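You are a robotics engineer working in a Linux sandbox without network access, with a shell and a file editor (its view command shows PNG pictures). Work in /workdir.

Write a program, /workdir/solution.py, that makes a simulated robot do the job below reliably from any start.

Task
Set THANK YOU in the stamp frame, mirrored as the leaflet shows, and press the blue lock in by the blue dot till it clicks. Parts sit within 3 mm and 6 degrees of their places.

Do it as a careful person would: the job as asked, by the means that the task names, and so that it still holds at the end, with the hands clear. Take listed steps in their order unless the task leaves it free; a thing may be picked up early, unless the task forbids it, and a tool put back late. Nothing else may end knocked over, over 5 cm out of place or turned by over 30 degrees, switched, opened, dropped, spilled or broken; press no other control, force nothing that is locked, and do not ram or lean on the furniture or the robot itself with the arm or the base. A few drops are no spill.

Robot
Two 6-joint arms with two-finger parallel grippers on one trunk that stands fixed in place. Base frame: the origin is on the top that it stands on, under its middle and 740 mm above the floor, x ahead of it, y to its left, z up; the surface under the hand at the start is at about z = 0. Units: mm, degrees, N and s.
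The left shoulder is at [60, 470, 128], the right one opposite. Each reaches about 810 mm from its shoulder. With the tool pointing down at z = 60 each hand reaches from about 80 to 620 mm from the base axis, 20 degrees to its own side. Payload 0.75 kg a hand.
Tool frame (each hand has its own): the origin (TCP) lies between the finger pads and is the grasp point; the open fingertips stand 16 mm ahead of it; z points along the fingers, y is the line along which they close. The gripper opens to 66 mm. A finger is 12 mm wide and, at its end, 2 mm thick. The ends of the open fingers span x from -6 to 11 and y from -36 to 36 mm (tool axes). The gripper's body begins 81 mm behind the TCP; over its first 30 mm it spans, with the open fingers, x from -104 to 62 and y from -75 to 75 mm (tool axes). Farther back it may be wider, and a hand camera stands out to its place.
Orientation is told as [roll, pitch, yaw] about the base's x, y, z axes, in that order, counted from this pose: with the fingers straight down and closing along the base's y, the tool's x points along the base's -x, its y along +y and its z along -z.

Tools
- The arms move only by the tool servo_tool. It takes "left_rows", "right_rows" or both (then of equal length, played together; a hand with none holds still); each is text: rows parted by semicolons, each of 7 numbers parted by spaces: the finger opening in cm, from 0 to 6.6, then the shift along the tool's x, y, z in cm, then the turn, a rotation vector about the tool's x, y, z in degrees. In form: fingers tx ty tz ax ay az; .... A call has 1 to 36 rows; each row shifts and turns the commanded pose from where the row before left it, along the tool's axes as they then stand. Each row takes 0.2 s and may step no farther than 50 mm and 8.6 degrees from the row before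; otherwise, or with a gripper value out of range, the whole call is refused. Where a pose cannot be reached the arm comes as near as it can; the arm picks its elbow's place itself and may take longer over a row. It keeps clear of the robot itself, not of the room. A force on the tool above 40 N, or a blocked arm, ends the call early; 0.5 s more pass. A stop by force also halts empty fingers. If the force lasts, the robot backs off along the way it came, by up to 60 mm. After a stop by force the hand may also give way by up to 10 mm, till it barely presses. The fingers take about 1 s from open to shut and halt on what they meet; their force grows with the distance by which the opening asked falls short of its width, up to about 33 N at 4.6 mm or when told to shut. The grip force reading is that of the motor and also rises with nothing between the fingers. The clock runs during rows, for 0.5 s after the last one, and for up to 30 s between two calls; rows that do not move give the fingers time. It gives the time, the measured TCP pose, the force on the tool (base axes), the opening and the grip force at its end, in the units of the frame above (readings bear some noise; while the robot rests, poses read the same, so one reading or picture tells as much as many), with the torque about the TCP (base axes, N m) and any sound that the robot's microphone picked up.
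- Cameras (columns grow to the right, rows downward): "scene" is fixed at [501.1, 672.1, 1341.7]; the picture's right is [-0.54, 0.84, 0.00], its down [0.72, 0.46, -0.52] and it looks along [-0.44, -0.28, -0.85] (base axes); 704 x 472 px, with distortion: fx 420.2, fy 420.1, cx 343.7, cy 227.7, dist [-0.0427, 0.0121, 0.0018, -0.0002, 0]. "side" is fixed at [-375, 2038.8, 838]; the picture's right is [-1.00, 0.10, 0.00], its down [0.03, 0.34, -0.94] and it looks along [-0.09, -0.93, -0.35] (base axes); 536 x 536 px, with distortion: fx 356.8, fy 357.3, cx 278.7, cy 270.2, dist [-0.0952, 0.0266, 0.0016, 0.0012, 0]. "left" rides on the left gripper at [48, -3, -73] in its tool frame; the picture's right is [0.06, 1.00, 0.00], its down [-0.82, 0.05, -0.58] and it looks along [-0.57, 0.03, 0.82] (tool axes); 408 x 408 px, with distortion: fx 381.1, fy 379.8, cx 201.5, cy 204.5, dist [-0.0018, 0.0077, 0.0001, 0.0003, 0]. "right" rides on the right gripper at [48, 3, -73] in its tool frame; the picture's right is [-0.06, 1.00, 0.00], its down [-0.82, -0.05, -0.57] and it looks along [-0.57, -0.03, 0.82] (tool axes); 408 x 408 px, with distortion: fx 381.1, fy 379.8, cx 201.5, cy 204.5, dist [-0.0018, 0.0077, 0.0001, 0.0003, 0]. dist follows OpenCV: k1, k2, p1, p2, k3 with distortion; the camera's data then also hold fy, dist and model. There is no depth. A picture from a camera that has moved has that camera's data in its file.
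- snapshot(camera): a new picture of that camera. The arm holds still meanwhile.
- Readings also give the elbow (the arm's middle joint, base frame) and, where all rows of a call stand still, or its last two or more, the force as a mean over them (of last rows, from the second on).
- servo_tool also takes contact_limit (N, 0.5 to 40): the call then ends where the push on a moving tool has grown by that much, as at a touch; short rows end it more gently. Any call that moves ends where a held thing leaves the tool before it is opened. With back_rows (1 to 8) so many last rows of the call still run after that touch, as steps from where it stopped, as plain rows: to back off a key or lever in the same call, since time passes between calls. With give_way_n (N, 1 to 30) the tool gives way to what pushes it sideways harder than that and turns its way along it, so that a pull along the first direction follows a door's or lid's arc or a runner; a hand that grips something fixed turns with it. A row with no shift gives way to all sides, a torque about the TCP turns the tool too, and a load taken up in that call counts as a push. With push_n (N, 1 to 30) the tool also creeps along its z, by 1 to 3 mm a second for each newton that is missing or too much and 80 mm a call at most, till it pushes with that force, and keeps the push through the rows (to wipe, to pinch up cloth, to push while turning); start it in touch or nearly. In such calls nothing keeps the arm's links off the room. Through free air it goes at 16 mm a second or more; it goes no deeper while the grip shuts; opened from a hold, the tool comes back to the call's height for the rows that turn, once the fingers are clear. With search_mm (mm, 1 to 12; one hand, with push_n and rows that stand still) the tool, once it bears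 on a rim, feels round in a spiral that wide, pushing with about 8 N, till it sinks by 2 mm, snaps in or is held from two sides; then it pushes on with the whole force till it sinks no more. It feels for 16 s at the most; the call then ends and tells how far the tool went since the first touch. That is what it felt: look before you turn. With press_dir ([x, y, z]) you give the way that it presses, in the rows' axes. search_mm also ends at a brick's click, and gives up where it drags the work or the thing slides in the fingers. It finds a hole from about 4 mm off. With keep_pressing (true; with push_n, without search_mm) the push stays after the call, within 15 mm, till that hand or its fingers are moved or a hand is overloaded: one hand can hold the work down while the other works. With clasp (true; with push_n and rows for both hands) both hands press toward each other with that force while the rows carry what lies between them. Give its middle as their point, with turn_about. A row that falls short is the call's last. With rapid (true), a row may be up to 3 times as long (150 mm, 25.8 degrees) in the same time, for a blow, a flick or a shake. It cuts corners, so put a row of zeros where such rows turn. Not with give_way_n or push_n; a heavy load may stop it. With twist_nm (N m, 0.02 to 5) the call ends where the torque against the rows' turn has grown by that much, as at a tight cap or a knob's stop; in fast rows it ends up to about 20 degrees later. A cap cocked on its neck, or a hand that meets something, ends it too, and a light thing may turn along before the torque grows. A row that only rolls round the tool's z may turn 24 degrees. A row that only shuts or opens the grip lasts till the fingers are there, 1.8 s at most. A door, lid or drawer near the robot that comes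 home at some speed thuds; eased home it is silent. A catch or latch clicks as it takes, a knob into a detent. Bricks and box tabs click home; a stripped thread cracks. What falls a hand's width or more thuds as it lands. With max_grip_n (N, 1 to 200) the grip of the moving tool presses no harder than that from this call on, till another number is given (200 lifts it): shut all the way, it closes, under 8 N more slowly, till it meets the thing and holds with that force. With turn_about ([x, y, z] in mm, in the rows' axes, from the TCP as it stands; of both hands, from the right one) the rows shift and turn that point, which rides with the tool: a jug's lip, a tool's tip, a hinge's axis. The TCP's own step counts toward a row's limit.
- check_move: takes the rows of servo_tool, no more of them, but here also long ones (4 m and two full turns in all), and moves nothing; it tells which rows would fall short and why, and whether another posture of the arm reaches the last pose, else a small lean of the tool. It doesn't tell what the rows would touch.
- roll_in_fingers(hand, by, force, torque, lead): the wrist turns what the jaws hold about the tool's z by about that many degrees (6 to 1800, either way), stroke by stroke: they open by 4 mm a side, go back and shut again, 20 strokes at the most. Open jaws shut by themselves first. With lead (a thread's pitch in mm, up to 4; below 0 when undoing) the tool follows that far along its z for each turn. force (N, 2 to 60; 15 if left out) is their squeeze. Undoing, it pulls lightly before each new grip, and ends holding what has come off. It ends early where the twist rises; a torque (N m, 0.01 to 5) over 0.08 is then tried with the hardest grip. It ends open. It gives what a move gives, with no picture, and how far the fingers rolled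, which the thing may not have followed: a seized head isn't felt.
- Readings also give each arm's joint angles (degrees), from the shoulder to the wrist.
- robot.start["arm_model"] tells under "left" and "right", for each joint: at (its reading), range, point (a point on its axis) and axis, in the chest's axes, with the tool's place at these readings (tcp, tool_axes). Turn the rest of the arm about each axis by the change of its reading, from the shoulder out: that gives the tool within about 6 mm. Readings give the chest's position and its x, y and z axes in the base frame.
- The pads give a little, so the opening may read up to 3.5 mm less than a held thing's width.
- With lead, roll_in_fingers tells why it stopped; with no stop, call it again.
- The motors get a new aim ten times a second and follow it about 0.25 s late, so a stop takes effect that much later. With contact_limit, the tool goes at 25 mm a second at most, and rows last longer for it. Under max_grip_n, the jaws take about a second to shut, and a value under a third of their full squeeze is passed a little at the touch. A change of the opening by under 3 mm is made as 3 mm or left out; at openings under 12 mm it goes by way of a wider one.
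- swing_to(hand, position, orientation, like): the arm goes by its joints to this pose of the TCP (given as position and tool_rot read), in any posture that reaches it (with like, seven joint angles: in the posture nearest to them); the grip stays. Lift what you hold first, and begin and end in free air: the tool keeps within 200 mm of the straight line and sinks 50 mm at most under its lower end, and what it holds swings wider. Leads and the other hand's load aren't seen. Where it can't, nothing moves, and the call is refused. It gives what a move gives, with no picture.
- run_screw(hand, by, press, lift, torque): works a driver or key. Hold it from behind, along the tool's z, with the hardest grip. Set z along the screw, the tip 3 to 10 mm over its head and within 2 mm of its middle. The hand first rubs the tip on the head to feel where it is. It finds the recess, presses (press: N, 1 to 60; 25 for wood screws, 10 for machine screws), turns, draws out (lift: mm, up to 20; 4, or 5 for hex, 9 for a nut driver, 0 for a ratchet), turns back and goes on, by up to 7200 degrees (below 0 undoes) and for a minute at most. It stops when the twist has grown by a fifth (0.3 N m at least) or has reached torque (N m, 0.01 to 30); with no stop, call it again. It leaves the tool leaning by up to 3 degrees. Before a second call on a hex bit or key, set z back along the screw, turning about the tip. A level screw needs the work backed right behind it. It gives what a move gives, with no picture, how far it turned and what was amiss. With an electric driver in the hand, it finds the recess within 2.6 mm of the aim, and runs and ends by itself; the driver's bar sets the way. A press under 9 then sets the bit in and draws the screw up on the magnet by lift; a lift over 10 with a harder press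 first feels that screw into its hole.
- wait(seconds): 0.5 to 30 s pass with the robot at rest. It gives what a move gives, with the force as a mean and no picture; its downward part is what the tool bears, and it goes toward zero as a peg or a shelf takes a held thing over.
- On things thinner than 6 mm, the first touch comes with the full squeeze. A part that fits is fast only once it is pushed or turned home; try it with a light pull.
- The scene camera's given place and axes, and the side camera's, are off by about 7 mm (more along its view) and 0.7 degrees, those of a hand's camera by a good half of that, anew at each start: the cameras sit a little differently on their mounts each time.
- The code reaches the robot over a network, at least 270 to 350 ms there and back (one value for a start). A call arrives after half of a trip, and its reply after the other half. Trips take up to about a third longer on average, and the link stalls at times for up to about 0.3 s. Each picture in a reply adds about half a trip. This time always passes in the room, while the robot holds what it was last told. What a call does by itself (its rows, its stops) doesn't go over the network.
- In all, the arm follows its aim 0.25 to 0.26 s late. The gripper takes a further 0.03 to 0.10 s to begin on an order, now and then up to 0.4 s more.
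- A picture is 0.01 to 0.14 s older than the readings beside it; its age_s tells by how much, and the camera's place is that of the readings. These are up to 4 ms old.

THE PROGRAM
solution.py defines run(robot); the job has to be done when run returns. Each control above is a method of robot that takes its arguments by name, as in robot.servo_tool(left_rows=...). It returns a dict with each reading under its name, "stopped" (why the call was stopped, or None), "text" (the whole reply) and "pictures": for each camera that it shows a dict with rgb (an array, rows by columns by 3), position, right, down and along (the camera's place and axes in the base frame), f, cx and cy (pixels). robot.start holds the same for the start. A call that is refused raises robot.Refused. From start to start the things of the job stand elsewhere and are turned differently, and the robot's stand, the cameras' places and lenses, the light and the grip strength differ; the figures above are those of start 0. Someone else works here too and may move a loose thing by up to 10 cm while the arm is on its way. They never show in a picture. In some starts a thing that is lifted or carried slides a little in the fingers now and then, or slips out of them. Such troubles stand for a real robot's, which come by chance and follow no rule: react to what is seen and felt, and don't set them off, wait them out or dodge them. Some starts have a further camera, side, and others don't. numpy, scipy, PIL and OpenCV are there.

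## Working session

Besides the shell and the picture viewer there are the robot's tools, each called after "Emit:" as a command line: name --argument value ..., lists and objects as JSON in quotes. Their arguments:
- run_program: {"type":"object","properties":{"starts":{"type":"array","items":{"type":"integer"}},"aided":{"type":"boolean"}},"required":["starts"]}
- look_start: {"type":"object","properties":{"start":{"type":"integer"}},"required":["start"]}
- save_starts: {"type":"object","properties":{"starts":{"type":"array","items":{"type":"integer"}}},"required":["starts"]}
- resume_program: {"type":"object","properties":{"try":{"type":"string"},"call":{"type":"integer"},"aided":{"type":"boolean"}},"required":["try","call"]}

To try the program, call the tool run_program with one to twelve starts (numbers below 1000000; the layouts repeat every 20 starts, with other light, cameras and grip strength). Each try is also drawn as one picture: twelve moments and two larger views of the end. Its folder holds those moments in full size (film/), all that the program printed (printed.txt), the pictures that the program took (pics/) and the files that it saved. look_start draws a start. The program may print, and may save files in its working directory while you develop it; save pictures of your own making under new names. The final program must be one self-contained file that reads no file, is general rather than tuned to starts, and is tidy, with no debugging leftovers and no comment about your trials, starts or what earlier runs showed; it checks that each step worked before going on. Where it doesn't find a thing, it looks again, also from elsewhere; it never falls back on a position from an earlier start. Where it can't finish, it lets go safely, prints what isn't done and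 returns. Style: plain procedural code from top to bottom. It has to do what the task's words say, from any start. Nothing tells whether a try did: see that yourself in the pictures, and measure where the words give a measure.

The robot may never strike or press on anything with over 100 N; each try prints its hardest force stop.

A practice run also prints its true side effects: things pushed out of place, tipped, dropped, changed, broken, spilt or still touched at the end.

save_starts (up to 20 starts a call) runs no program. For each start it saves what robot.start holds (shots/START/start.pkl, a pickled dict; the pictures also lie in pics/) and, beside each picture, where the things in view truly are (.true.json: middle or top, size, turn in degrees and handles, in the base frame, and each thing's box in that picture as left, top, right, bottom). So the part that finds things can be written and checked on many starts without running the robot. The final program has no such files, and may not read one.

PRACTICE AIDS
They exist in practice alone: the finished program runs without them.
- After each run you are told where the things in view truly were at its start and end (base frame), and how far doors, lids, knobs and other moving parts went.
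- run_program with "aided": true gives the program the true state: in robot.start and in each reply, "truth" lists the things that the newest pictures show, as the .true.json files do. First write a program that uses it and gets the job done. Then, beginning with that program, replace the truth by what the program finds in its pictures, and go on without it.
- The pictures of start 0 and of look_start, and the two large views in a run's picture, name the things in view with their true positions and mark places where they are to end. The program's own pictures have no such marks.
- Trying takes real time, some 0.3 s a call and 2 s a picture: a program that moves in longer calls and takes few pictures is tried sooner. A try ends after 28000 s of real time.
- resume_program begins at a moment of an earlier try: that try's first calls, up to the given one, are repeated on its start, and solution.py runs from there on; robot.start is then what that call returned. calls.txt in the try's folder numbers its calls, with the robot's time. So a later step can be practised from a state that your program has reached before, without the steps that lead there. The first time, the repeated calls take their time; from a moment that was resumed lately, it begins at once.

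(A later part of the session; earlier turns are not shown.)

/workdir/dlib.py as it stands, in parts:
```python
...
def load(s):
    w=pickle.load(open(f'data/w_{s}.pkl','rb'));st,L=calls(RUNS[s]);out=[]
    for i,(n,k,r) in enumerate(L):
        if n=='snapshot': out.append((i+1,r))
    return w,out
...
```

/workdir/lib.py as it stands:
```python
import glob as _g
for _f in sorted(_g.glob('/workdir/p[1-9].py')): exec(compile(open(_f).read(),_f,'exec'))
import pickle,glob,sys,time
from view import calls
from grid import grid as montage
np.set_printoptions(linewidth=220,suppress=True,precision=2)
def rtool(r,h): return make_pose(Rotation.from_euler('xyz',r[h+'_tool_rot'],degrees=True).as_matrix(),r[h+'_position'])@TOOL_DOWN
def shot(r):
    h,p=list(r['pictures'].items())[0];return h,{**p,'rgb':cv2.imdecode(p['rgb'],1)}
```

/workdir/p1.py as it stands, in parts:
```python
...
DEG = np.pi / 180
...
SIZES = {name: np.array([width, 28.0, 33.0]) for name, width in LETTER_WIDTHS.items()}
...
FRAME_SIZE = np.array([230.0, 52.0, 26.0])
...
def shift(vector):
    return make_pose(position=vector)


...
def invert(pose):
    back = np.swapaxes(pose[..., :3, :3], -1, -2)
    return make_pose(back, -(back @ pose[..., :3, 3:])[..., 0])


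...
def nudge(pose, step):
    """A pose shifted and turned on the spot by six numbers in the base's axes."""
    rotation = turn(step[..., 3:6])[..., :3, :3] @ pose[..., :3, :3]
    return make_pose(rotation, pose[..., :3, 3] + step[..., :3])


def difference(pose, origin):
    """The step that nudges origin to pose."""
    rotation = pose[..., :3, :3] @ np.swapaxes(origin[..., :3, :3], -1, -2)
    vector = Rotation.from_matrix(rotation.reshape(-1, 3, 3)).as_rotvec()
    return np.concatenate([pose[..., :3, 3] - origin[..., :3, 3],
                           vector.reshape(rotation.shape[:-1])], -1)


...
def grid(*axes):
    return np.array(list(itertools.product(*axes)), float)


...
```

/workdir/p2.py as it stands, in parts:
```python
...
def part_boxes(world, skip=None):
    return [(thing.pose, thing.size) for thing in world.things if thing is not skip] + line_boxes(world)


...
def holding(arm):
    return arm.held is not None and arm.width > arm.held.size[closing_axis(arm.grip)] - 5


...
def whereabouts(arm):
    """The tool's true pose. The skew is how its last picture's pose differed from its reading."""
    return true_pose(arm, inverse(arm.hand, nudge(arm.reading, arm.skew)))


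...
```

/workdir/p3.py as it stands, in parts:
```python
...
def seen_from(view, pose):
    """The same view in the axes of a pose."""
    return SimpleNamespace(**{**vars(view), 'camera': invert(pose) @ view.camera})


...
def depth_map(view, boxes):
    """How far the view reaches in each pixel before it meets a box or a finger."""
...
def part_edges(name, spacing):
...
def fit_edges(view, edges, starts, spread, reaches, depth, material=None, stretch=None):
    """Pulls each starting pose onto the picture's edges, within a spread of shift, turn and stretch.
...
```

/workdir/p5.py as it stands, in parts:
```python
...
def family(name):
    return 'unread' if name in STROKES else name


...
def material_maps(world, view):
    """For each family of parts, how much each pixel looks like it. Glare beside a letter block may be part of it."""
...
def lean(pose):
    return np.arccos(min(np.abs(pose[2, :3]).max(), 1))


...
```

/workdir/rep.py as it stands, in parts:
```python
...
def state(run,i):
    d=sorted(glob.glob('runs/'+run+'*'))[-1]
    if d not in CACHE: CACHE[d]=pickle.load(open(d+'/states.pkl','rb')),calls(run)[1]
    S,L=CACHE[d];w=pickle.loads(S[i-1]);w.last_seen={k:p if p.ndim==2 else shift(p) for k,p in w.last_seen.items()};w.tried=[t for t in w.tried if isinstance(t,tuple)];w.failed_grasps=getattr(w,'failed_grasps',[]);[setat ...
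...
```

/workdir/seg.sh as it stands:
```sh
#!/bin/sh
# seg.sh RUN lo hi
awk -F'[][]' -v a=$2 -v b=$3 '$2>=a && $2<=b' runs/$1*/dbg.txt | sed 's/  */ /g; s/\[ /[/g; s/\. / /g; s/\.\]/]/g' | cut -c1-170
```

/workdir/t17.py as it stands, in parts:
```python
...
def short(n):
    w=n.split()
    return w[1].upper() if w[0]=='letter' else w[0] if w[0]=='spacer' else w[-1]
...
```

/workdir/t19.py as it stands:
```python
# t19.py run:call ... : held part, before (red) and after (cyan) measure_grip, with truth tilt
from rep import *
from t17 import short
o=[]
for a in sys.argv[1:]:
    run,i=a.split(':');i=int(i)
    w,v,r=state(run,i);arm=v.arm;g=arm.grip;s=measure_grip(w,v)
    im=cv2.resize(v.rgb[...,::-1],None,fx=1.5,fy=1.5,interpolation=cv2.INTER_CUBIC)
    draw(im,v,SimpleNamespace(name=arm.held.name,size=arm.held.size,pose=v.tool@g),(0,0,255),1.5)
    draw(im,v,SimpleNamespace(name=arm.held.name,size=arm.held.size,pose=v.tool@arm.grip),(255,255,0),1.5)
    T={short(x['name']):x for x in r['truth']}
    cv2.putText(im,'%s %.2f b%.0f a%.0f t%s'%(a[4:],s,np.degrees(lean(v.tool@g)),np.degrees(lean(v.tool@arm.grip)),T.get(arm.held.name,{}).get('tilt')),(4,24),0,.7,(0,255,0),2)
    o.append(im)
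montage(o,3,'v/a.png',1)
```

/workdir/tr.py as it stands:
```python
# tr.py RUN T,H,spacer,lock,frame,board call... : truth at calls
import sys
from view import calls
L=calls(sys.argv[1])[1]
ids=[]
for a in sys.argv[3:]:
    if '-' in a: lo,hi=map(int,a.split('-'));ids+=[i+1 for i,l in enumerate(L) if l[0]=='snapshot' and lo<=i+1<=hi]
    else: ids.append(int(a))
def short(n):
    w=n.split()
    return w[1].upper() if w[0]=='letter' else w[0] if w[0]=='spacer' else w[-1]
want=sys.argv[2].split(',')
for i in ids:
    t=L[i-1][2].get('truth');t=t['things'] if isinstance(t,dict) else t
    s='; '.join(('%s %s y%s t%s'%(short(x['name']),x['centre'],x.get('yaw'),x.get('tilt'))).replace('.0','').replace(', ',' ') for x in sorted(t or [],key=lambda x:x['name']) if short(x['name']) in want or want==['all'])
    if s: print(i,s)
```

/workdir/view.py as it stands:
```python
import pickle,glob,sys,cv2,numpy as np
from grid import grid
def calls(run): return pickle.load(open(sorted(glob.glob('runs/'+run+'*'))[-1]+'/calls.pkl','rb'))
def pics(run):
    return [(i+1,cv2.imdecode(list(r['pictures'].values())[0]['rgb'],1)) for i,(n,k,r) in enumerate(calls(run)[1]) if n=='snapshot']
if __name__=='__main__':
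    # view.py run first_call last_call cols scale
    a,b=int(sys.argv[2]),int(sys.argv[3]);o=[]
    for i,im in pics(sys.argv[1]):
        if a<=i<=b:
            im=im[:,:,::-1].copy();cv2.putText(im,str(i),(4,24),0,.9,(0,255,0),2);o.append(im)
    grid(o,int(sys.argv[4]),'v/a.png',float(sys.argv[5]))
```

```bash
cd /workdir && python tr.py 019_start115 spacer 165-232; python rep.py 019_start115 171 173 175 179 185 203 2>&1 | tail -20 | cut -c1-250
```

```text
167 spacer [513 -12 19] y96 t65
171 spacer [513 -12 19] y96 t65
173 spacer [513 -12 19] y96 t65
176 spacer [513 -12 19] y96 t65
179 spacer [513 -12 19] y96 t65
181 spacer [513 -12 19] y96 t65
185 spacer [514 -12 85] y95 t65
188 spacer [363 10 77] y-180 t91
193 spacer [366 10 26] y-180 t90
197 spacer [366 10 26] y-180 t90
199 spacer [366 10 26] y-180 t90
203 spacer [366 10 84] y-180 t90
210 spacer [374 26 26] y-179 t90
213 spacer [374 26 26] y-179 t90
215 spacer [374 26 26] y-179 t90
219 spacer [374 25 85] y-179 t90
222 spacer [278 43 83] y90 t89
224 spacer [279 44 55] y90 t90
229 spacer [279 37 38] y90 t90
231 spacer [279 37 38] y90 t90
Traceback (most recent call last):
  File "/workdir/rep.py", line 27, in <module>
    w,v,r=state(sys.argv[1],i);rerun(w,v);o.append(picture(w,v,i))
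          ~~~~~^^^^^^^^^^^^^^^
  File "/workdir/rep.py", line 6, in state
    S,L=CACHE[d];w=pickle.loads(S[i-1]);w.last_seen={k:p if p.ndim==2 else shift(p) for k,p in w.last_seen.items()};w.tried=[t for t in w.tried if isinstance(t,tuple)];w.failed_grasps=getattr(w,'failed_grasps',[]);[setattr(a,'rows',getattr(a,'rows',0
                                                                                                                                                                                                                                                          
  File "/workdir/lib.py", line 9, in shot
    h,p=list(r['pictures'].items())[0];return h,{**p,'rgb':cv2.imdecode(p['rgb'],1)}
             ~^^^^^^^^^^^^
KeyError: 'pictures'
```

```bash
cd /workdir && cat rep.py | head -50; python rep.py 019_start115 171 173 176 179 185 203 2>&1 | tail -20 | cut -c1-250
```

```text
# rep.py RUN call... : re-run perception on logged pictures from the saved states and draw the result
from dlib import *
def state(run,i):
    d=sorted(glob.glob('runs/'+run+'*'))[-1]
    if d not in CACHE: CACHE[d]=pickle.load(open(d+'/states.pkl','rb')),calls(run)[1]
    S,L=CACHE[d];w=pickle.loads(S[i-1]);w.last_seen={k:p if p.ndim==2 else shift(p) for k,p in w.last_seen.items()};w.tried=[t for t in w.tried if isinstance(t,tuple)];w.failed_grasps=getattr(w,'failed_grasps',[]);[setattr(a,'rows',getattr(a,'rows',0)) for a in w.arms];r=L[i-1][2];h,p=shot(r);arm=w.arms[h=='right'];v=make_view(arm,p,arm.width);read_colours(v);v.rgb=p['rgb'];return w,v,r
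CACHE={}
def picture(w,v,i,k=1):
    im=cv2.resize(v.rgb[...,::-1],None,fx=k,fy=k,interpolation=cv2.INTER_CUBIC)
    for t in w.things:
        if (t.pose[:3,3]-v.camera[:3,3])@v.camera[:3,2]>30:
            draw(im,v,t,dict(unread=(0,0,255),spacer=(255,0,255)).get(t.name,(0,255,0)),k);cv2.putText(im,'%.2f'%t.score,tuple((project(v,t.pose[:3,3])*k).astype(int).tolist()),0,.45,(255,255,255),1)
    if v.arm.held is not None: draw(im,v,SimpleNamespace(name=v.arm.held.name,size=v.arm.held.size,pose=v.tool@v.arm.grip),(255,255,0),k)
    e=frame_edges()[:,0];e=carry(w.frame,e[e[:,2]>12]);e=e[(e-v.camera[:3,3])@v.camera[:3,2]>30]
    for p in project(v,e)*k: cv2.circle(im,(int(p[0]*16),int(p[1]*16)),16,(0,255,255),-1,cv2.LINE_AA,4)
    cv2.putText(im,str(i),(4,24),0,.9,(0,255,0),2);return im
def rerun(w,v):
    arm=v.arm
    if arm.held is not None and holding(arm): measure_grip(w,v)
    observe(w,v)
if __name__=='__main__':
    o=[];ids=[]
    for a in sys.argv[2:]:
        if '-' in a: lo,hi=map(int,a.split('-'));ids+=[i+1 for i,l in enumerate(calls(sys.argv[1])[1]) if l[0]=='snapshot' and lo<=i+1<=hi]
        else: ids.append(int(a))
    for i in ids:
        w,v,r=state(sys.argv[1],i);rerun(w,v);o.append(picture(w,v,i))
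    montage(o,4,'v/a.png',1)
```

View /workdir/v/a.png

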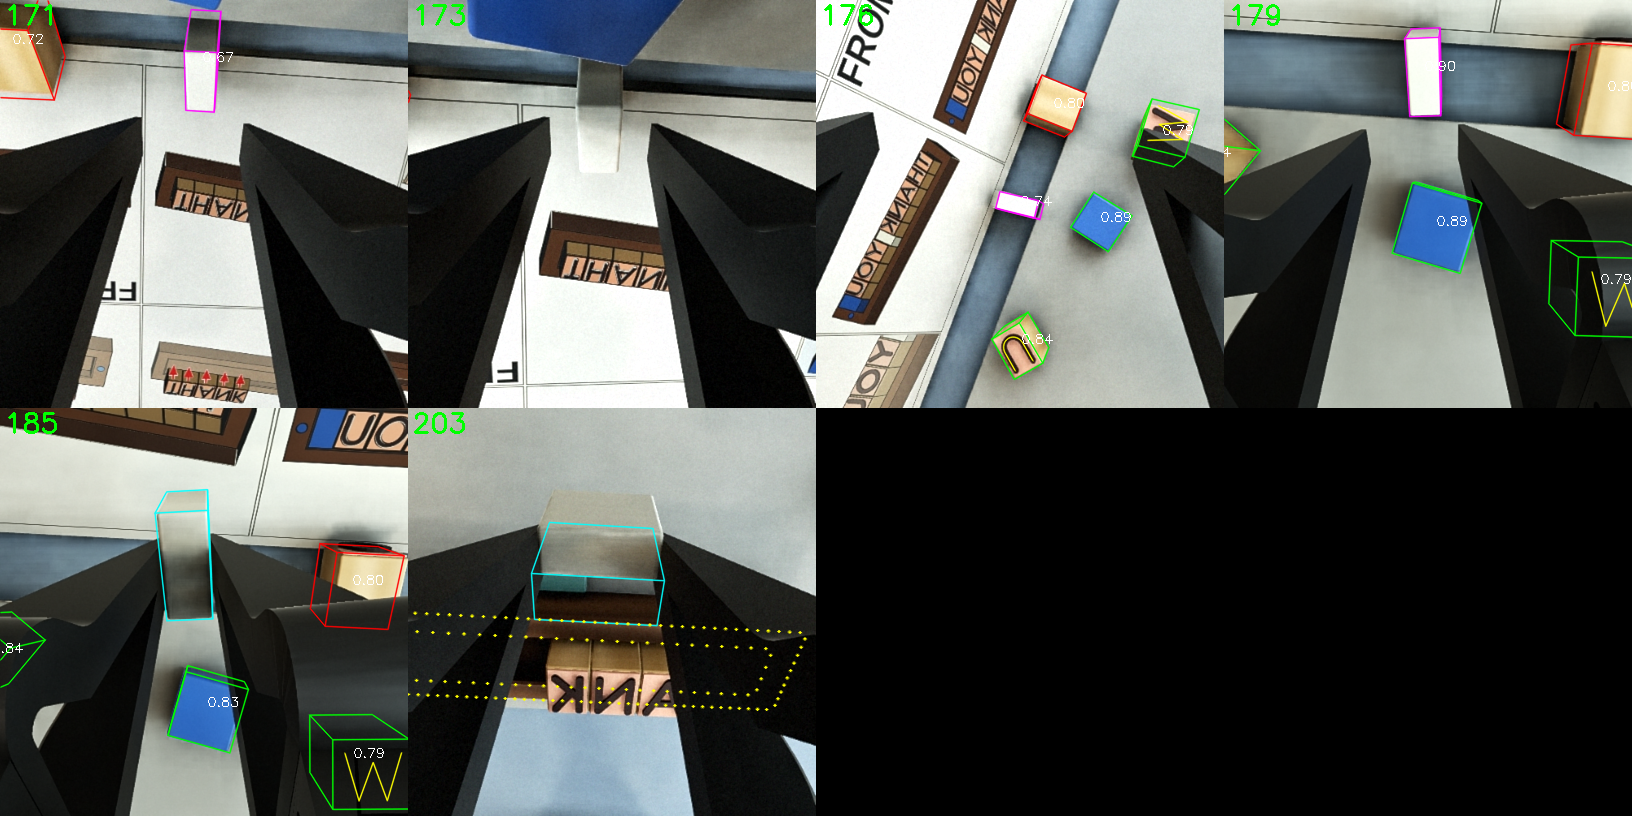

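```bash
cd /workdir && ./seg.sh 019_start115 372 412 | cut -c1-200; python tr.py 019_start115 lock 372-412
```

```text
[372] glide [464 185 74] miss [-1.2 -1.4 -1 -0.1 0.4 -0.2] F [-19 24 -1]
[373] RELEASED count 9 
[373] WORK lock 2 lock[475 247.5 27.2] ln0 s0.88 t=817
[373] grasp lock[475 247.5 27.2] ln0 s0.88 left ax1 tilt 0 c0.3 d0.6 s6.0 off [2.5 4 ]
[374] travel left [-27 25 82 0 75 -112] err [-0.2 0.8 0.2 0.1 -0.1 -0.3] tcp [468 258 80]
[375] grasp lock[474.4 246.8 27 ] ln0 s0.90 left ax1 tilt 0 c0.6 d0.6 s6.0 off [-5 4]
[376] glide [473 242 46] miss [-0.4 -0.6 -0.5 0 0.4 -0.2] F [4 -2 6]
[378] glide [474 242 31] miss [-1.1 0.5 -0.9 0.4 0.2 0.3] F [4 -2 6]
[379] fingers 0 -> 26.9
[380] glide [473 243 88] miss [0.3 -0.4 1 0.1 0.1 0.1] F [-0 1 -8]
[381] grip 0.91 change [0.2 -0 0 -0 -0 0 ] at [-4.5 -0 3.2] w 26.9
[382] swing left err [0 2.4 -0 0 0 0 ]
[383] travel left [-57 14 97 0 71 28] err [-0 0.1 -0.3 -0.2 0.4 0.1] tcp [282 133 102]
[384] grip 0.45 change [0 -0 0.3 0 -0 -0 ] at [-4.5 -0 3.4] w 26.9
[384] frame True [2.3 0.6 0.4 0 ]
[385] glide [289 130 61] miss [0.3 0.6 -0.8 0.1 0 -0.2] F [1 -2 6]
[386] grip 0.72 change [-4.6 0.1 0.5 0 38 -0 ] at [-9.1 0 4 ] w 26.9
[386] line_up False [-3.6 0.5 17.2 0 38.1 -0.2]
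[386] ENTER False
[387] glide [289 131 90] miss [0.7 0.4 0.8 0 -0.2 0.3] F [-0 -1 -9]
[388] grip 0.58 change [0.1 -0 -0.1 -0 0 0 ] at [-9 0 3.8] w 26.9
[389] travel left [-34 29 83 -41 61 79] err [0.1 -0.1 0.1 0.2 -0.2 0.2] tcp [429 88 93]
[390] grip 0.64 change [-0.3 0 0.9 -0 -0 0 ] at [-9.3 0.1 4.7] w 26.9
[390] PUT [433 67 26] turns 0.0
[391] glide [435 77 32] miss [1.2 1.3 -1.3 0.3 -0.2 0 ] F [4 -1 6]
[392] glide [435 77 22] miss [0.8 -1.3 4.7 -0.5 -0.2 0.1] F [3 -1 10]
[393] glide [435 77 21] miss [0.9 -1.7 6.2 -0.7 -0.5 -0.1] F [2 0 13]
[394] glide [435 77 19] miss [1 -1.6 7.3 -0.6 -0.4 0.2] F [-1 4 14]
[395] fingers 41 -> 40.5
[396] glide [442 121 73] miss [-0.2 0.9 -2 0.1 0.2 -0.2] F [12 -8 -6]
[397] RELEASED count 9 
[398] travel left [-71 -0 121 39 34 156] err [-0.1 0.2 -0.1 0 0 -0 ] tcp [264 104 115]
[399] WORK lock 3 lock[438.3 79.1 19.3] ln0 s0.83 t=879
[399] grasp lock[438.3 79.1 19.3] ln0 s0.83 left ax1 tilt 37 c1.1 dinf s6.8 off [2.5 2 ]
[401] travel left [-28 28 87 -41 62 -93] err [-0.1 0.2 -0.6 0.3 0.3 -0.4] tcp [441 134 80]
[402] grasp lock[436.4 80.1 20.7] ln1 s0.77 left ax1 tilt 37 c-0.2 dinf s6.8 off [2.5 2 ]
[403] glide [439 94 35] miss [-0.1 0.1 -0.9 0.2 -0 -0.2] F [2 0 5]
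[405] glide [437 84 22] miss [1.7 -1.9 1.5 -0.1 -0.3 -0 ] F [-6 4 4]
[406] glide [437 84 22] miss [1.6 -1.5 2.1 -0.4 -0.3 -0.1] F [16 -10 -6]
[407] glide [437 84 22] miss [0.6 1 0.4 0 -0.1 -0.1] F [13 -9 -7]
[408] fingers 0 -> 26.9
[409] glide [438 86 79] miss [1.9 -0.7 0.8 -0 -0 -0.1] F [-1 -0 -9]
[410] grip 0.80 change [-0.1 0 2 -0 0 0 ] at [3.1 0 4.9] w 26.9
[411] swing left err [-0 2.6 -0.1 0 0 -0 ]
[412] travel left [-7 29 89 -46 92 119] err [0.1 -0.1 0.1 0.1 -0.1 -0.1] tcp [433 281 102]
373 lock [466 248 27] y-101 t0
375 lock [466 248 27] y-101 t0
377 lock [466 248 27] y-101 t0
381 lock [465 248 86] y-100 t0
384 lock [278 126 83] y89 t1
386 lock [280 127 56] y90 t1
388 lock [282 127 88] y90 t1
390 lock [428 74 81] y80 t37
397 lock [428 82 20] y74 t90
399 lock [428 82 20] y74 t90
402 lock [428 82 20] y74 t90
404 lock [428 82 20] y74 t90
410 lock [431 81 78] y24 t90
```

```bash
cd /workdir && ./seg.sh 019_start116 298 345 | grep -v glide | cut -c1-200; python tr.py 019_start116 lock 1-60 | head -3;  python tr.py 019_start116 lock 290-345; ./seg.sh 019_start106 140 158 | cut -c1-200; python tr.py 019_start106 K 140-158
```

```text
[298] fingers 41 -> 40.8
[300] RELEASED count 9 
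[300] WORK lock 0 None t=678
[300] SEARCH lock
[301] swing left err [-0 2.5 -0.1 0 0.1 -0.1]
[302] travel left [-36 25 67 -23 61 -137] err [-0.2 0.4 -0.8 0.6 0.3 -0.3] tcp [480 73 204]
[303] WORK lock 1 lock[479.3 75 21.1] ln0 s0.87 t=684
[303] grasp lock[479.3 75 21.1] ln0 s0.87 left ax1 tilt 7 c0.3 dinf s18.4 off [0 -2]
[304] travel left [-44 43 51 1 81 -25] err [-0 0.1 -0.3 0.1 0.1 -0.2] tcp [472 81 84]
[305] grasp lock[479.1 74.9 21.5] ln1 s0.82 left ax1 tilt 8 c-0.7 dinf s18.4 off [0 -2]
[309] fingers 0 -> 26.9
[311] grip 0.67 change [0.3 -0 0.2 0.1 -0 -0.2] at [-1.3 -0 -3.7] w 26.9
[312] travel left [-52 46 46 4 93 -112] err [-0.1 0.2 -0.4 -0 -0.2 0.1] tcp [407 53 86]
[313] grip 0.78 change [0.1 0 -0 0.1 -0 -0.1] at [-1.2 0 -3.8] w 26.9
[313] PUT [409 49 20] turns 1.0
[318] fingers 41 -> 40.8
[320] RELEASED count 9 
[320] WORK lock 2 lock[410.8 45.9 21.4] ln1 s0.84 t=720
[320] grasp lock[410.8 45.9 21.4] ln1 s0.84 left ax1 tilt 37 c0.7 dinf s6.7 off [2.5 2 ]
[321] travel left [-31 38 70 -40 76 -80] err [-0.1 0 -0.1 -0.1 -0.1 0.1] tcp [435 92 84]
[322] grasp lock[410.8 45.8 21.2] ln0 s0.73 left ax1 tilt 37 c-0.3 dinf s6.7 off [2.5 2 ]
[326] fingers 0 -> 26.9
[328] grip 0.86 change [-0.1 -0 4.2 0 25.7 -0.1] at [2 -0 4.7] w 26.9
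[329] swing left err [0 2.6 0.4 0.1 -0.2 0.2]
[330] travel left [-24 23 84 -14 72 -100] err [-0.1 -0.1 -0.1 0.1 0.1 -0.3] tcp [467 240 97]
[331] grip 0.76 change [0.1 0 -0.4 0 0 -0.1] at [2.1 -0 4.3] w 26.9
[331] PUT [470 229 20] turns 1.0
[336] fingers 41 -> 40.8
[338] RELEASED count 9 
[338] WORK lock 3 lock[470.5 228.6 22.3] ln0 s0.90 t=754
[338] grasp lock[470.5 228.6 22.3] ln0 s0.90 left ax1 tilt 38 c0.5 dinf s6.8 off [2.5 0 ]
[339] travel left [-8 25 93 -43 71 -71] err [-0.1 0 -0.3 0.2 0.3 -0.1] tcp [478 280 86]
[340] grasp lock[470.9 228.9 20.3] ln0 s0.71 left ax1 tilt 37 c-0.1 dinf s6.7 off [2.5 2 ]
[344] fingers 0 -> 26.9
4 lock [475 75 20] y162 t90
6 lock [475 75 20] y162 t90
8 lock [475 75 20] y162 t90
290 lock [475 75 20] y163 t90
293 lock [475 75 20] y163 t90
295 lock [475 75 20] y163 t90
300 lock [475 75 20] y163 t90
303 lock [475 75 20] y163 t90
305 lock [475 75 20] y163 t90
307 lock [475 75 20] y163 t90
311 lock [475 77 76] y2 t90
313 lock [406 47 75] y90 t91
320 lock [407 46 20] y-124 t90
322 lock [407 46 20] y-124 t90
324 lock [407 46 20] y-124 t90
328 lock [405 46 75] y35 t90
331 lock [466 230 80] y-100 t64
338 lock [466 229 20] y-103 t90
340 lock [466 229 20] y-103 t90
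342 lock [466 229 20] y-103 t90
[140] glide [278 -1 48] miss [0.8 1.6 0.7 0.3 0.2 -0.2] F [-11 25 -1]
[140] ENTER True
[141] fingers 41 -> 40.8
[142] glide [279 -2 70] miss [0.2 -0.7 -0.7 0.1 -0.1 -0.1] F [0 0 -10]
[143] RELEASED count 4 
[143] WORK K 0 None t=322
[144] travel left [-76 48 50 -18 36 -151] err [-0.1 0.1 -0.4 0.3 0.1 -0.2] tcp [197 -222 106]
[145] EXAMINED unread[198.8 -233.6 20.1] ln13 s0.69 -> K[194.7 -232.2 17.6] ln0 s0.67
[145] WORK K 1 K[194.7 -232.2 17.6] ln0 s0.67 t=326
[145] grasp K[194.7 -232.2 17.6] ln0 s0.67 right ax1 tilt 15 c0.3 d0.2 s6.1 off [5 4]
[146] travel left [0 -15 105 0 90 0] err [-0.1 0.2 -0.2 0.1 0 0 ] tcp [341 470 234]
[147] travel right [68 0 119 -8 71 152] err [-0.1 0.2 -0.2 -0.3 -0 -0.1] tcp [194 -216 85]
[148] PICK FAILED
[148] WORK K 2 None t=336
[149] travel right [38 39 64 25 47 137] err [0.1 0.2 -0.8 -0.6 0.3 0.3] tcp [520 -32 94]
[152] travel right [38 50 36 5 71 -148] err [-0.2 -0.2 -0.4 -0.3 0.1 0 ] tcp [561 -62 121]
[153] EXAMINED unread[514.5 -42.1 14.2] ln0 s0.85 -> O[514.3 -44.8 14.7] ln0 s0.72
[153] WORK K 3 None t=354
[153] SEARCH K
[154] travel right [83 -10 115 -32 89 -63] err [-0.1 -0.1 -0.3 0.2 0.1 -0.5] tcp [198 -228 194]
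[155] WORK K 4 K[180.7 -137.3 16.6] ln0 s0.76 t=359
[155] grasp K[180.7 -137.3 16.6] ln0 s0.76 right ax1 tilt 0 c0.1 d0.1 s6.0 off [2.5 4 ]
[156] travel right [70 4 113 1 61 147] err [-0.3 0 -0.5 0.3 0.3 -0.6] tcp [184 -135 88]
[157] grasp K[181.3 -137.4 17.1] ln0 s0.63 right ax1 tilt 0 c-0.9 d0.1 s6.0 off [2.5 4 ]
[158] glide [182 -140 39] miss [0 1 0.8 -0 -0.3 -0.2] F [1 1 7]
143 K [197 -231 17] y103 t0
145 K [197 -231 17] y103 t0
148 K [185 -137 17] y106 t0
150 K [185 -137 17] y106 t0
153 K [185 -137 17] y106 t0
155 K [185 -137 17] y106 t0
157 K [185 -137 17] y106 t0
```

```bash
cd /workdir && cat t18.py t19.py | head -60; grep -h "grip .* change" runs/01[89]*/dbg.txt | wc -l; for d in runs/01[89]*; do sed 's/  */ /g; s/\[ /[/g; s/\. / /g; s/\.\]/]/g' $d/dbg.txt | grep "grip .* change" | awk -v d=$d '{s=$0; sub(/.*change \[/,"",s); sub(/\].*/,"",s); n=split(s,a," "); if (a[1]^2+a[3]^2>12 || a[5]^2>9) print d, $0}'; done | cut -c1-140
```

```text
# t18.py : replay carries with variants of measure_grip; tilt error against truth
from rep import *
import lib
from t17 import short
def variant(world, view, anchor, stages):
    arm, part = view.arm, view.arm.held
    if not hasattr(view,'mat'):
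        view.mat = material_maps(world, view)[family(part.name)]
        view.dep = depth_map(view, [(world.frame, FRAME_SIZE)] + part_boxes(world));view.memo={}
    local = seen_from(view, view.tool)
    edges, stretch = part_edges(part.name, 2), part.size[0] / SIZES[part.name][0]
    best, won = 0.2, 0; arm.grip=anchor
    for k,(places, tilts, pos, rot, margin) in enumerate(stages):
        if best+margin>0.92: continue
        key=(anchor.tobytes(),places,tilts,pos,rot)
        if key not in view.memo:
            starts = nudge(anchor, grid(places, [0], places, [0], np.array(tilts) * DEG, [0]))
            spread = np.r_[pos, 0.5, pos, 0.5 * DEG, rot * DEG, 0.5 * DEG, 0]
            view.memo[key]=fit_edges(local, edges, starts, spread, [9, 6, 4, 3, 2, 2], view.dep, view.mat, np.full(len(starts), stretch))
        fit=view.memo[key]
        scores = fit.score * np.minimum(fit.seen / (0.7 * np.median(fit.seen) + 1), 1)
        if scores.max() > best+margin:
            arm.grip, best, won = fit.poses[scores.argmax()], scores.max(), k
    return won
H0=((0,),(0,),1,.3,0);H0b=((0,),(0,),1,1,0)
H1=lambda m:((-6,-3,0,3,6),(0,),2,.3,m)
H2=lambda m:((-3,0,3),(-12,-6,0,6,12),2,3,m)
H3=lambda m:((-8,-4,0,4,8,12),tuple(range(-48,49,12)),2.5,6,m)
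H0c=((0,),(0,),.6,.1,0);H0d=((0,),(0,),1,.1,0);H1c=((-6,-3,0,3,6),(0,),2,.1,.06)
V=[('anch',[H0,H1(.06),H2(.2),H3(.25)]),('free1',[H0d,H1c,H2(.2),H3(.25)]),('free.6',[H0c,H1c,H2(.2),H3(.25)]),('free1m',[H0d,H1c,H2(.15),H3(.25)]),('none',[])]
def one(run):
    L=calls(run)[1];out=[];S=pickle.load(open('runs/'+run+'/states.pkl','rb'));anch=None
    for i,l in enumerate(L):
        if l[0]!='snapshot' or i<66: continue
        w=pickle.loads(S[i]);held=[a for a in w.arms if a.held is not None]
        if not held or not holding(held[0]): anch=None;continue
        w,v,r=state(run,i+1);a=v.arm
        if a.held.name=='unread' or len(sys.argv)>2 and a.held.name not in sys.argv[2].split(','): continue
        if anch is None: anch=[a.grip]*len(V);cur=list(anch)
        T={short(x['name']):x for x in r['truth']};e=[];wn=[];ps=[]
        for k,(n,st) in enumerate(V):
            a.grip=cur[k];won=variant(w,v,anch[k],st);cur[k]=a.grip
            if won or n!='anch': anch[k]=a.grip
            p=v.tool@a.grip
            if a.held.name in T and 'frame' in T: ps.append((invert(v.tool)@shift(T[a.held.name]['centre']))[:3,3]-a.grip[:3,3])
            if a.held.name in T:
                t=T[a.held.name]['tilt'];fold=lambda t:min(t%90,90-t%90)
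                e.append(np.degrees(lean(p))-fold(t));wn.append(won)
        if e: out.append((run,i+1,a.held.name,e,wn,ps))
    return out
from multiprocessing import Pool
runs=[d[5:] for d in sorted(glob.glob('runs/'+sys.argv[1]+'*'))]
R=sum(Pool(2).map(one,runs),[]);pickle.dump(R,open('data/t18.pkl','wb'))
print([v[0] for v in V])
for k,f in [('letters',lambda n:n in STROKES),('spacer',lambda n:n=='spacer'),('lock',lambda n:n=='lock')]:
    E=np.abs([r[3] for r in R if f(r[2])]);W=np.array([r[4] for r in R if f(r[2])])
    P=np.array([r[5] for r in R if f(r[2]) and len(r[5])])
    if len(P): print('  pos sd x',P[:,:,0].std(0),'z',P[:,:,2].std(0))
    if len(E): print(k,len(E),'mean',E.mean(0).round(2),'>3',(E>3).sum(0),'rewon',(W>0).sum(0))
# t19.py run:call ... : held part, before (red) and after (cyan) measure_grip, with truth tilt
1042
runs/018_start64 [275] grip 0.61 change [0.5 -0.1 -3.9 -0.1 0 0 ] at [0.6 -0.1 -4.5] w 24.0
runs/018_start66 [488] grip 0.77 change [-0.5 0.3 4.9 0.1 -0 -0 ] at [-5.9 0.5 11.1] w 27.0
runs/018_start67 [298] grip 0.85 change [-1.3 -0.3 5.7 0.1 6.8 -0.1] at [-0.6 -0.5 2.5] w 27.5
runs/018_start68 [253] grip 0.74 change [-3.3 -0.3 3 -0.1 -0 0 ] at [-1.4 -0.3 3.9] w 26.8
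runs/018_start68 [299] grip 0.78 change [2 0 -2.9 -0 -0 0.1] at [-5.2 0 5.2] w 26.8
runs/018_start72 [340] grip 0.78 change [2.1 0 -3.3 -0 0 0 ] at [-6 0.1 4.6] w 26.7
runs/018_start74 [380] grip 0.73 change [-2.9 0 8.4 -0 0 0 ] at [-8.4 -0.1 14 ] w 26.9
runs/018_start78 [95] grip 0.72 change [0.7 0 3.9 0.2 4.5 -0.2] at [-3.4 0 6.1] w 26.8
runs/018_start78 [186] grip 0.84 change [0 0.1 3.8 -0 3.1 -0 ] at [-2.5 0.1 7.1] w 26.8
runs/019_start102 [175] grip 0.70 change [1.6 -0 -5.7 0 -0 0 ] at [4.8 -0 -6.1] w 26.9
runs/019_start106 [228] grip 0.67 change [0.8 -0.1 3.5 0 0 0.1] at [1.2 -0 4.8] w 23.8
runs/019_start115 [203] grip 0.60 change [-6.4 0 -8.1 0 -0 -0 ] at [-4.2 0 -3.9] w 26.9
runs/019_start115 [386] grip 0.72 change [-4.6 0.1 0.5 0 38 -0 ] at [-9.1 0 4 ] w 26.9
runs/019_start116 [328] grip 0.86 change [-0.1 -0 4.2 0 25.7 -0.1] at [2 -0 4.7] w 26.9
runs/019_start117 [81] grip 0.80 change [-0.3 0.1 4.9 0 -0 -0.1] at [2.6 0.1 11.2] w 26.7
runs/019_start119 [208] grip 0.70 change [0.3 0.1 -3.9 0 -0 -0.1] at [4.5 0.1 -5.1] w 26.8
```

```bash
cd /workdir && cat > t24.py <<'EOF'
# t24.py GLOB : real slides in the fingers (truth against the grip at closing), and what the program believed
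from rep import *
from t17 import short
def one(run):
    L=calls(run)[1];out=[];S=pickle.load(open('runs/'+run+'/states.pkl','rb'));anch=None
    for i,l in enumerate(L):
        if l[0]!='snapshot' or i<50: continue
        w=pickle.loads(S[i]);held=[a for a in w.arms if a.held is not None]
        if not held or not holding(held[0]): anch=None;continue
        a=held[0];tool=whereabouts(a)
        if a.held.name=='unread': continue
        if anch is None: anch=a.grip;first=None
        T={short(x['name']):x for x in l[2]['truth']}
        if a.held.name not in T: continue
        t=T[a.held.name]['tilt'];fold=lambda t:min(t%90,90-t%90)
        pos=(invert(tool)@shift(T[a.held.name]['centre']))[:3,3]
        first=pos if first is None else first
        out.append((run,i+1,a.held.name,np.degrees(lean(tool@anch))-fold(t),pos-first))
    return out
from multiprocessing import Pool
runs=[d[5:] for g in sys.argv[1:] for d in sorted(glob.glob('runs/'+g+'*'))]
R=sum(Pool(2).map(one,runs),[])
print(len(R))
for r in R:
    if abs(r[3])>6: print(r[:3],round(r[3],1),r[4].round(0))
EOF
timeout 550 python t24.py 017 018 019 2>&1 | tail -50
```

```text
1631
('017_start55', 182, 'spacer') 11.8 [-0.  0.  3.]
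('017_start55', 216, 'spacer') 7.0 [-2. 13. -3.]
('017_start55', 449, 'lock') 6.1 [ -6. -11.   2.]
('017_start57', 469, 'lock') -19.0 [ 7.  2. -3.]
('017_start57', 471, 'lock') -19.9 [ 9.  1. -6.]
('017_start57', 473, 'lock') 19.8 [ 9. -4. -6.]
('017_start63', 365, 'lock') -11.8 [ 2.  0. -1.]
('017_start63', 369, 'lock') 14.3 [ 3.  1. -1.]
('017_start63', 371, 'lock') 19.2 [ 4. -0. -2.]
('017_start63', 373, 'lock') 18.5 [ 3. -1. -2.]
('017_start63', 377, 'lock') 19.5 [  1.   0. -10.]
('017_start63', 379, 'lock') 20.9 [  1.   0. -10.]
('017_start63', 381, 'lock') 13.3 [ -0.  -1. -11.]
('017_start63', 383, 'lock') 20.3 [  1.  -0. -12.]
('017_start63', 385, 'lock') 21.7 [  1.   0. -11.]
('017_start63', 387, 'lock') 22.0 [  1.  -0. -11.]
('017_start63', 391, 'lock') 23.0 [ -3.  -1. -18.]
('017_start63', 396, 'lock') 22.8 [ -3.   0. -18.]
('017_start63', 401, 'lock') 22.9 [ -2.  -0. -17.]
('017_start63', 406, 'lock') 23.6 [ -3.  -0. -17.]
('017_start63', 411, 'lock') 22.8 [ -2.  -0. -18.]
('017_start63', 413, 'lock') 21.5 [ -2.   0. -18.]
('017_start63', 417, 'lock') 23.1 [ -3.  -1. -19.]
('017_start63', 419, 'lock') 25.1 [ -2.  -2. -17.]
('017_start63', 678, 'lock') -14.9 [ -2.  -0. -14.]
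('017_start63', 680, 'lock') -36.9 [ -5.  -1. -20.]
('017_start63', 682, 'lock') -37.1 [ -6.  -2. -18.]
```

```bash
cd /workdir && cat t19.py | head -30
```

```text
# t19.py run:call ... : held part, before (red) and after (cyan) measure_grip, with truth tilt
from rep import *
from t17 import short
o=[]
for a in sys.argv[1:]:
    run,i=a.split(':');i=int(i)
    w,v,r=state(run,i);arm=v.arm;g=arm.grip;s=measure_grip(w,v)
    im=cv2.resize(v.rgb[...,::-1],None,fx=1.5,fy=1.5,interpolation=cv2.INTER_CUBIC)
    draw(im,v,SimpleNamespace(name=arm.held.name,size=arm.held.size,pose=v.tool@g),(0,0,255),1.5)
    draw(im,v,SimpleNamespace(name=arm.held.name,size=arm.held.size,pose=v.tool@arm.grip),(255,255,0),1.5)
    T={short(x['name']):x for x in r['truth']}
    cv2.putText(im,'%s %.2f b%.0f a%.0f t%s'%(a[4:],s,np.degrees(lean(v.tool@g)),np.degrees(lean(v.tool@arm.grip)),T.get(arm.held.name,{}).get('tilt')),(4,24),0,.7,(0,255,0),2)
    o.append(im)
montage(o,3,'v/a.png',1)
```

```bash
cd /workdir && cat > t25.py <<'EOF'
# t25.py run:call ... : best score of each stage of measure_grip
from rep import *
for a in sys.argv[1:]:
    run,i=a.split(':');world,view,r=state(run,int(i));arm=view.arm;part=arm.held
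    material = material_maps(world, view)[family(part.name)]
    depth = depth_map(view, [(world.frame, FRAME_SIZE)] + part_boxes(world))
    local = seen_from(view, view.tool)
    edges, stretch = part_edges(part.name, 2), part.size[0] / SIZES[part.name][0];o=[]
    for places, tilts, give, tip, margin in [([0], [0], 1, 0.1, 0), (range(-6, 7, 3), [0], 2, 0.1, 0.06),
                                             (range(-3, 4, 3), range(-12, 13, 6), 2, 3, 0.2),
                                             (range(-8, 13, 4), range(-48, 49, 12), 2.5, 6, 0.25)]:
        starts = nudge(arm.grip, grid(places, [0], places, [0], np.array(tilts) * DEG, [0]))
        spread = np.r_[give, 0.5, give, 0.5 * DEG, tip * DEG, 0.5 * DEG, 0]
        fit = fit_edges(local, edges, starts, spread, [9, 6, 4, 3, 2, 2], depth, material, np.full(len(starts), stretch))
        scores = fit.score * np.minimum(fit.seen / (0.7 * np.median(fit.seen) + 1), 1);k=scores.argmax();d=difference(fit.poses[k],arm.grip)
        o.append('%.2f(%.0f px; %.0f %.0f %.0fdeg)'%(scores[k],fit.seen[k],d[0],d[2],np.degrees(d[4])))
    print(a,*o)
EOF
python t25.py 019_start115:203 019_start115:384 019_start115:386 019_start115:388 019_start116:328 019_start116:331 017_start57:469 017_start63:365 017_start63:369 017_start63:678 017_start63:680 017_start55:182; python t19.py 019_start115:384 019_start115:386 019_start116:328 019_start116:331 019_start115:203 018_start74:380
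```

```text
019_start115:203 0.53(307 px; 0 1 -0deg) 0.60(270 px; -6 -8 -0deg) 0.55(310 px; -1 3 2deg) 0.73(262 px; -9 -6 -5deg)
019_start115:384 0.45(282 px; 0 0 -0deg) 0.46(281 px; -0 1 -0deg) 0.56(288 px; -1 1 3deg) 0.69(264 px; -7 9 54deg)
019_start115:386 0.43(282 px; -0 -0 -0deg) 0.44(284 px; 0 -1 -0deg) 0.57(281 px; -1 1 3deg) 0.72(305 px; -5 1 38deg)
019_start115:388 0.58(305 px; 0 -0 0deg) 0.57(304 px; 0 -0 0deg) 0.59(269 px; -1 4 7deg) 0.69(267 px; -2 7 18deg)
019_start116:328 0.59(299 px; 0 1 0deg) 0.64(290 px; -2 5 0deg) 0.72(313 px; -1 4 14deg) 0.86(297 px; -0 4 26deg)
019_start116:331 0.76(299 px; 0 -0 0deg) 0.79(299 px; 0 -1 0deg) 0.79(310 px; -0 0 2deg) 0.78(299 px; 0 -1 -0deg)
017_start57:469 0.33(286 px; -2 -1 0deg) 0.45(330 px; 5 -3 0deg) 0.88(332 px; 4 -7 16deg) 0.90(333 px; 4 -7 16deg)
017_start63:365 0.42(281 px; -0 -1 0deg) 0.61(323 px; 7 -12 0deg) 0.91(309 px; 2 -2 9deg) 0.91(310 px; 2 -2 10deg)
017_start63:369 0.83(320 px; 0 -0 0deg) 0.87(318 px; -0 0 0deg) 0.87(321 px; 0 -0 0deg) 0.87(320 px; 0 -0 0deg)
017_start63:678 0.33(292 px; -1 -1 -0deg) 0.59(288 px; 1 -7 0deg) 0.73(300 px; -2 -3 18deg) 0.86(303 px; -3 -2 22deg)
017_start63:680 0.44(278 px; -3 -1 -0deg) 0.66(278 px; -5 1 -0deg) 0.86(212 px; -4 -2 15deg) 0.87(213 px; -4 -2 15deg)
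017_start55:182 0.19(243 px; 0 0 0deg) 0.39(245 px; 1 7 0deg) 0.51(296 px; 0 3 9deg) 0.51(297 px; 0 2 9deg)
```

View /workdir/v/a.png

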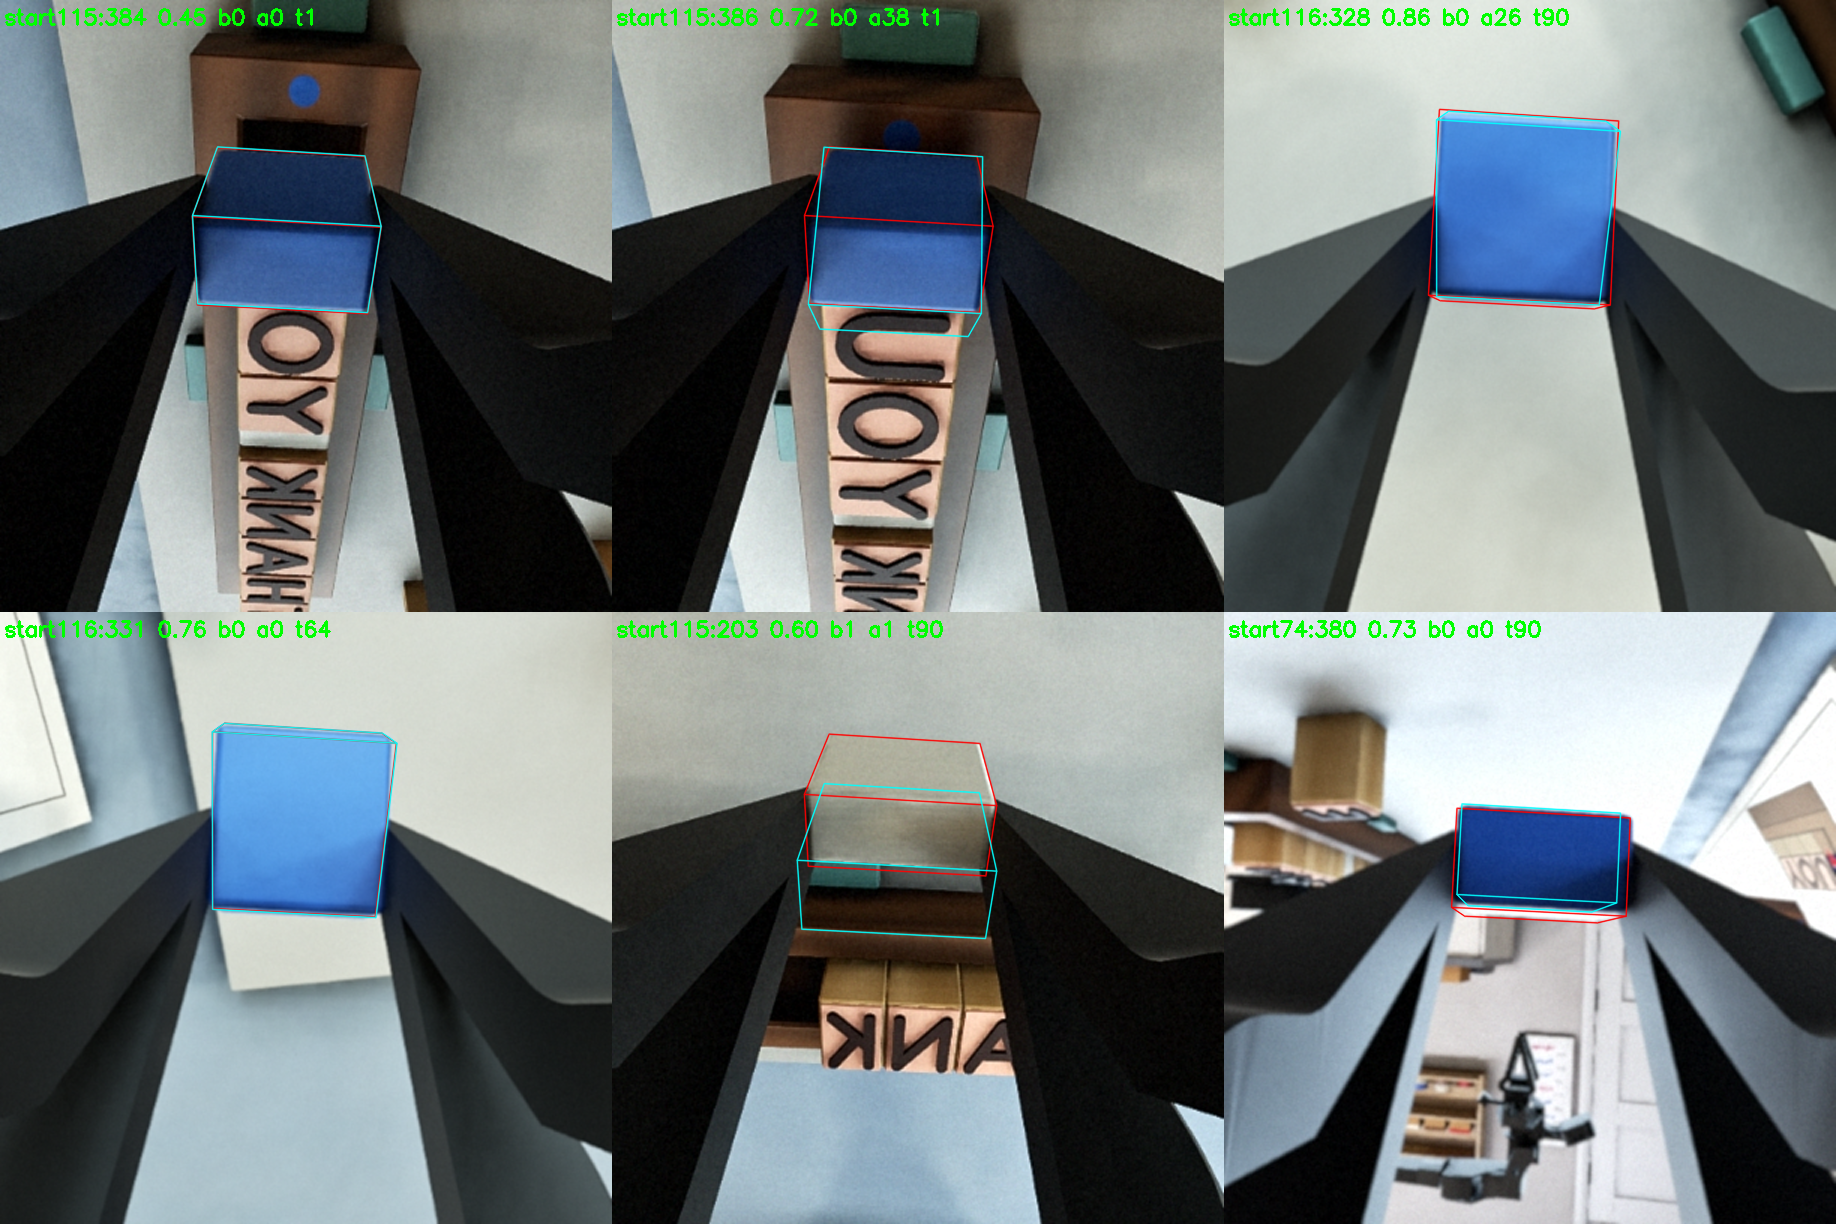

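```bash
cd /workdir && python t25.py 018_start64:275 018_start66:488 018_start67:298 018_start68:253 018_start68:299 018_start72:340 018_start74:380 018_start78:95 018_start78:186 019_start102:175 019_start106:228 019_start117:81 019_start119:208; python t19.py 018_start64:275 018_start66:488 018_start68:253 019_start102:175 019_start117:81 019_start119:208
```

```text
018_start64:275 0.43(394 px; 0 -1 0deg) 0.60(393 px; 0 -4 0deg) 0.62(419 px; 1 -4 2deg) 0.63(421 px; 1 -4 2deg)
018_start66:488 0.63(245 px; 1 1 0deg) 0.77(239 px; -1 5 -0deg) 0.85(247 px; 4 0 10deg) 0.87(225 px; 4 2 17deg)
018_start67:298 0.65(319 px; 0 -1 -0deg) 0.70(319 px; 1 -2 -0deg) 0.85(279 px; -1 6 7deg) 0.87(278 px; -1 6 8deg)
018_start68:253 0.67(291 px; -1 -0 0deg) 0.74(284 px; -3 3 -0deg) 0.84(295 px; -2 -0 5deg) 0.73(291 px; -1 3 27deg)
018_start68:299 0.65(231 px; 1 -1 -0deg) 0.78(233 px; 2 -3 -0deg) 0.78(222 px; 3 -1 7deg) 0.77(236 px; 1 -2 -1deg)
018_start72:340 0.70(247 px; 1 -1 -0deg) 0.78(250 px; 2 -3 0deg) 0.87(196 px; 3 3 14deg) 0.85(202 px; 4 5 24deg)
018_start74:380 0.64(215 px; 1 -1 -0deg) 0.73(202 px; -3 8 0deg) 0.77(209 px; 0 3 2deg) 0.78(212 px; 1 1 3deg)
018_start78:95 0.51(584 px; 2 0 0deg) 0.54(597 px; 3 -1 0deg) 0.72(581 px; 1 4 5deg) 0.72(582 px; 1 4 5deg)
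018_start78:186 0.57(617 px; 1 2 0deg) 0.63(608 px; -2 5 0deg) 0.84(618 px; 0 4 3deg) 0.84(619 px; -0 4 3deg)
019_start102:175 0.51(372 px; 1 -0 0deg) 0.70(383 px; 2 -6 -0deg) 0.84(409 px; 1 -5 -6deg) 0.84(410 px; 1 -5 -6deg)
019_start106:228 0.59(345 px; 1 1 0deg) 0.67(348 px; 1 3 0deg) 0.85(343 px; 1 2 4deg) 0.85(343 px; 1 2 4deg)
019_start117:81 0.72(493 px; 1 3 -0deg) 0.80(487 px; -0 5 -0deg) 0.84(485 px; 0 4 -1deg) 0.84(492 px; -0 4 -1deg)
019_start119:208 0.58(295 px; -1 -1 -0deg) 0.70(302 px; 0 -4 -0deg) 0.83(328 px; -0 -1 -7deg) 0.82(329 px; -0 -2 -7deg)
```

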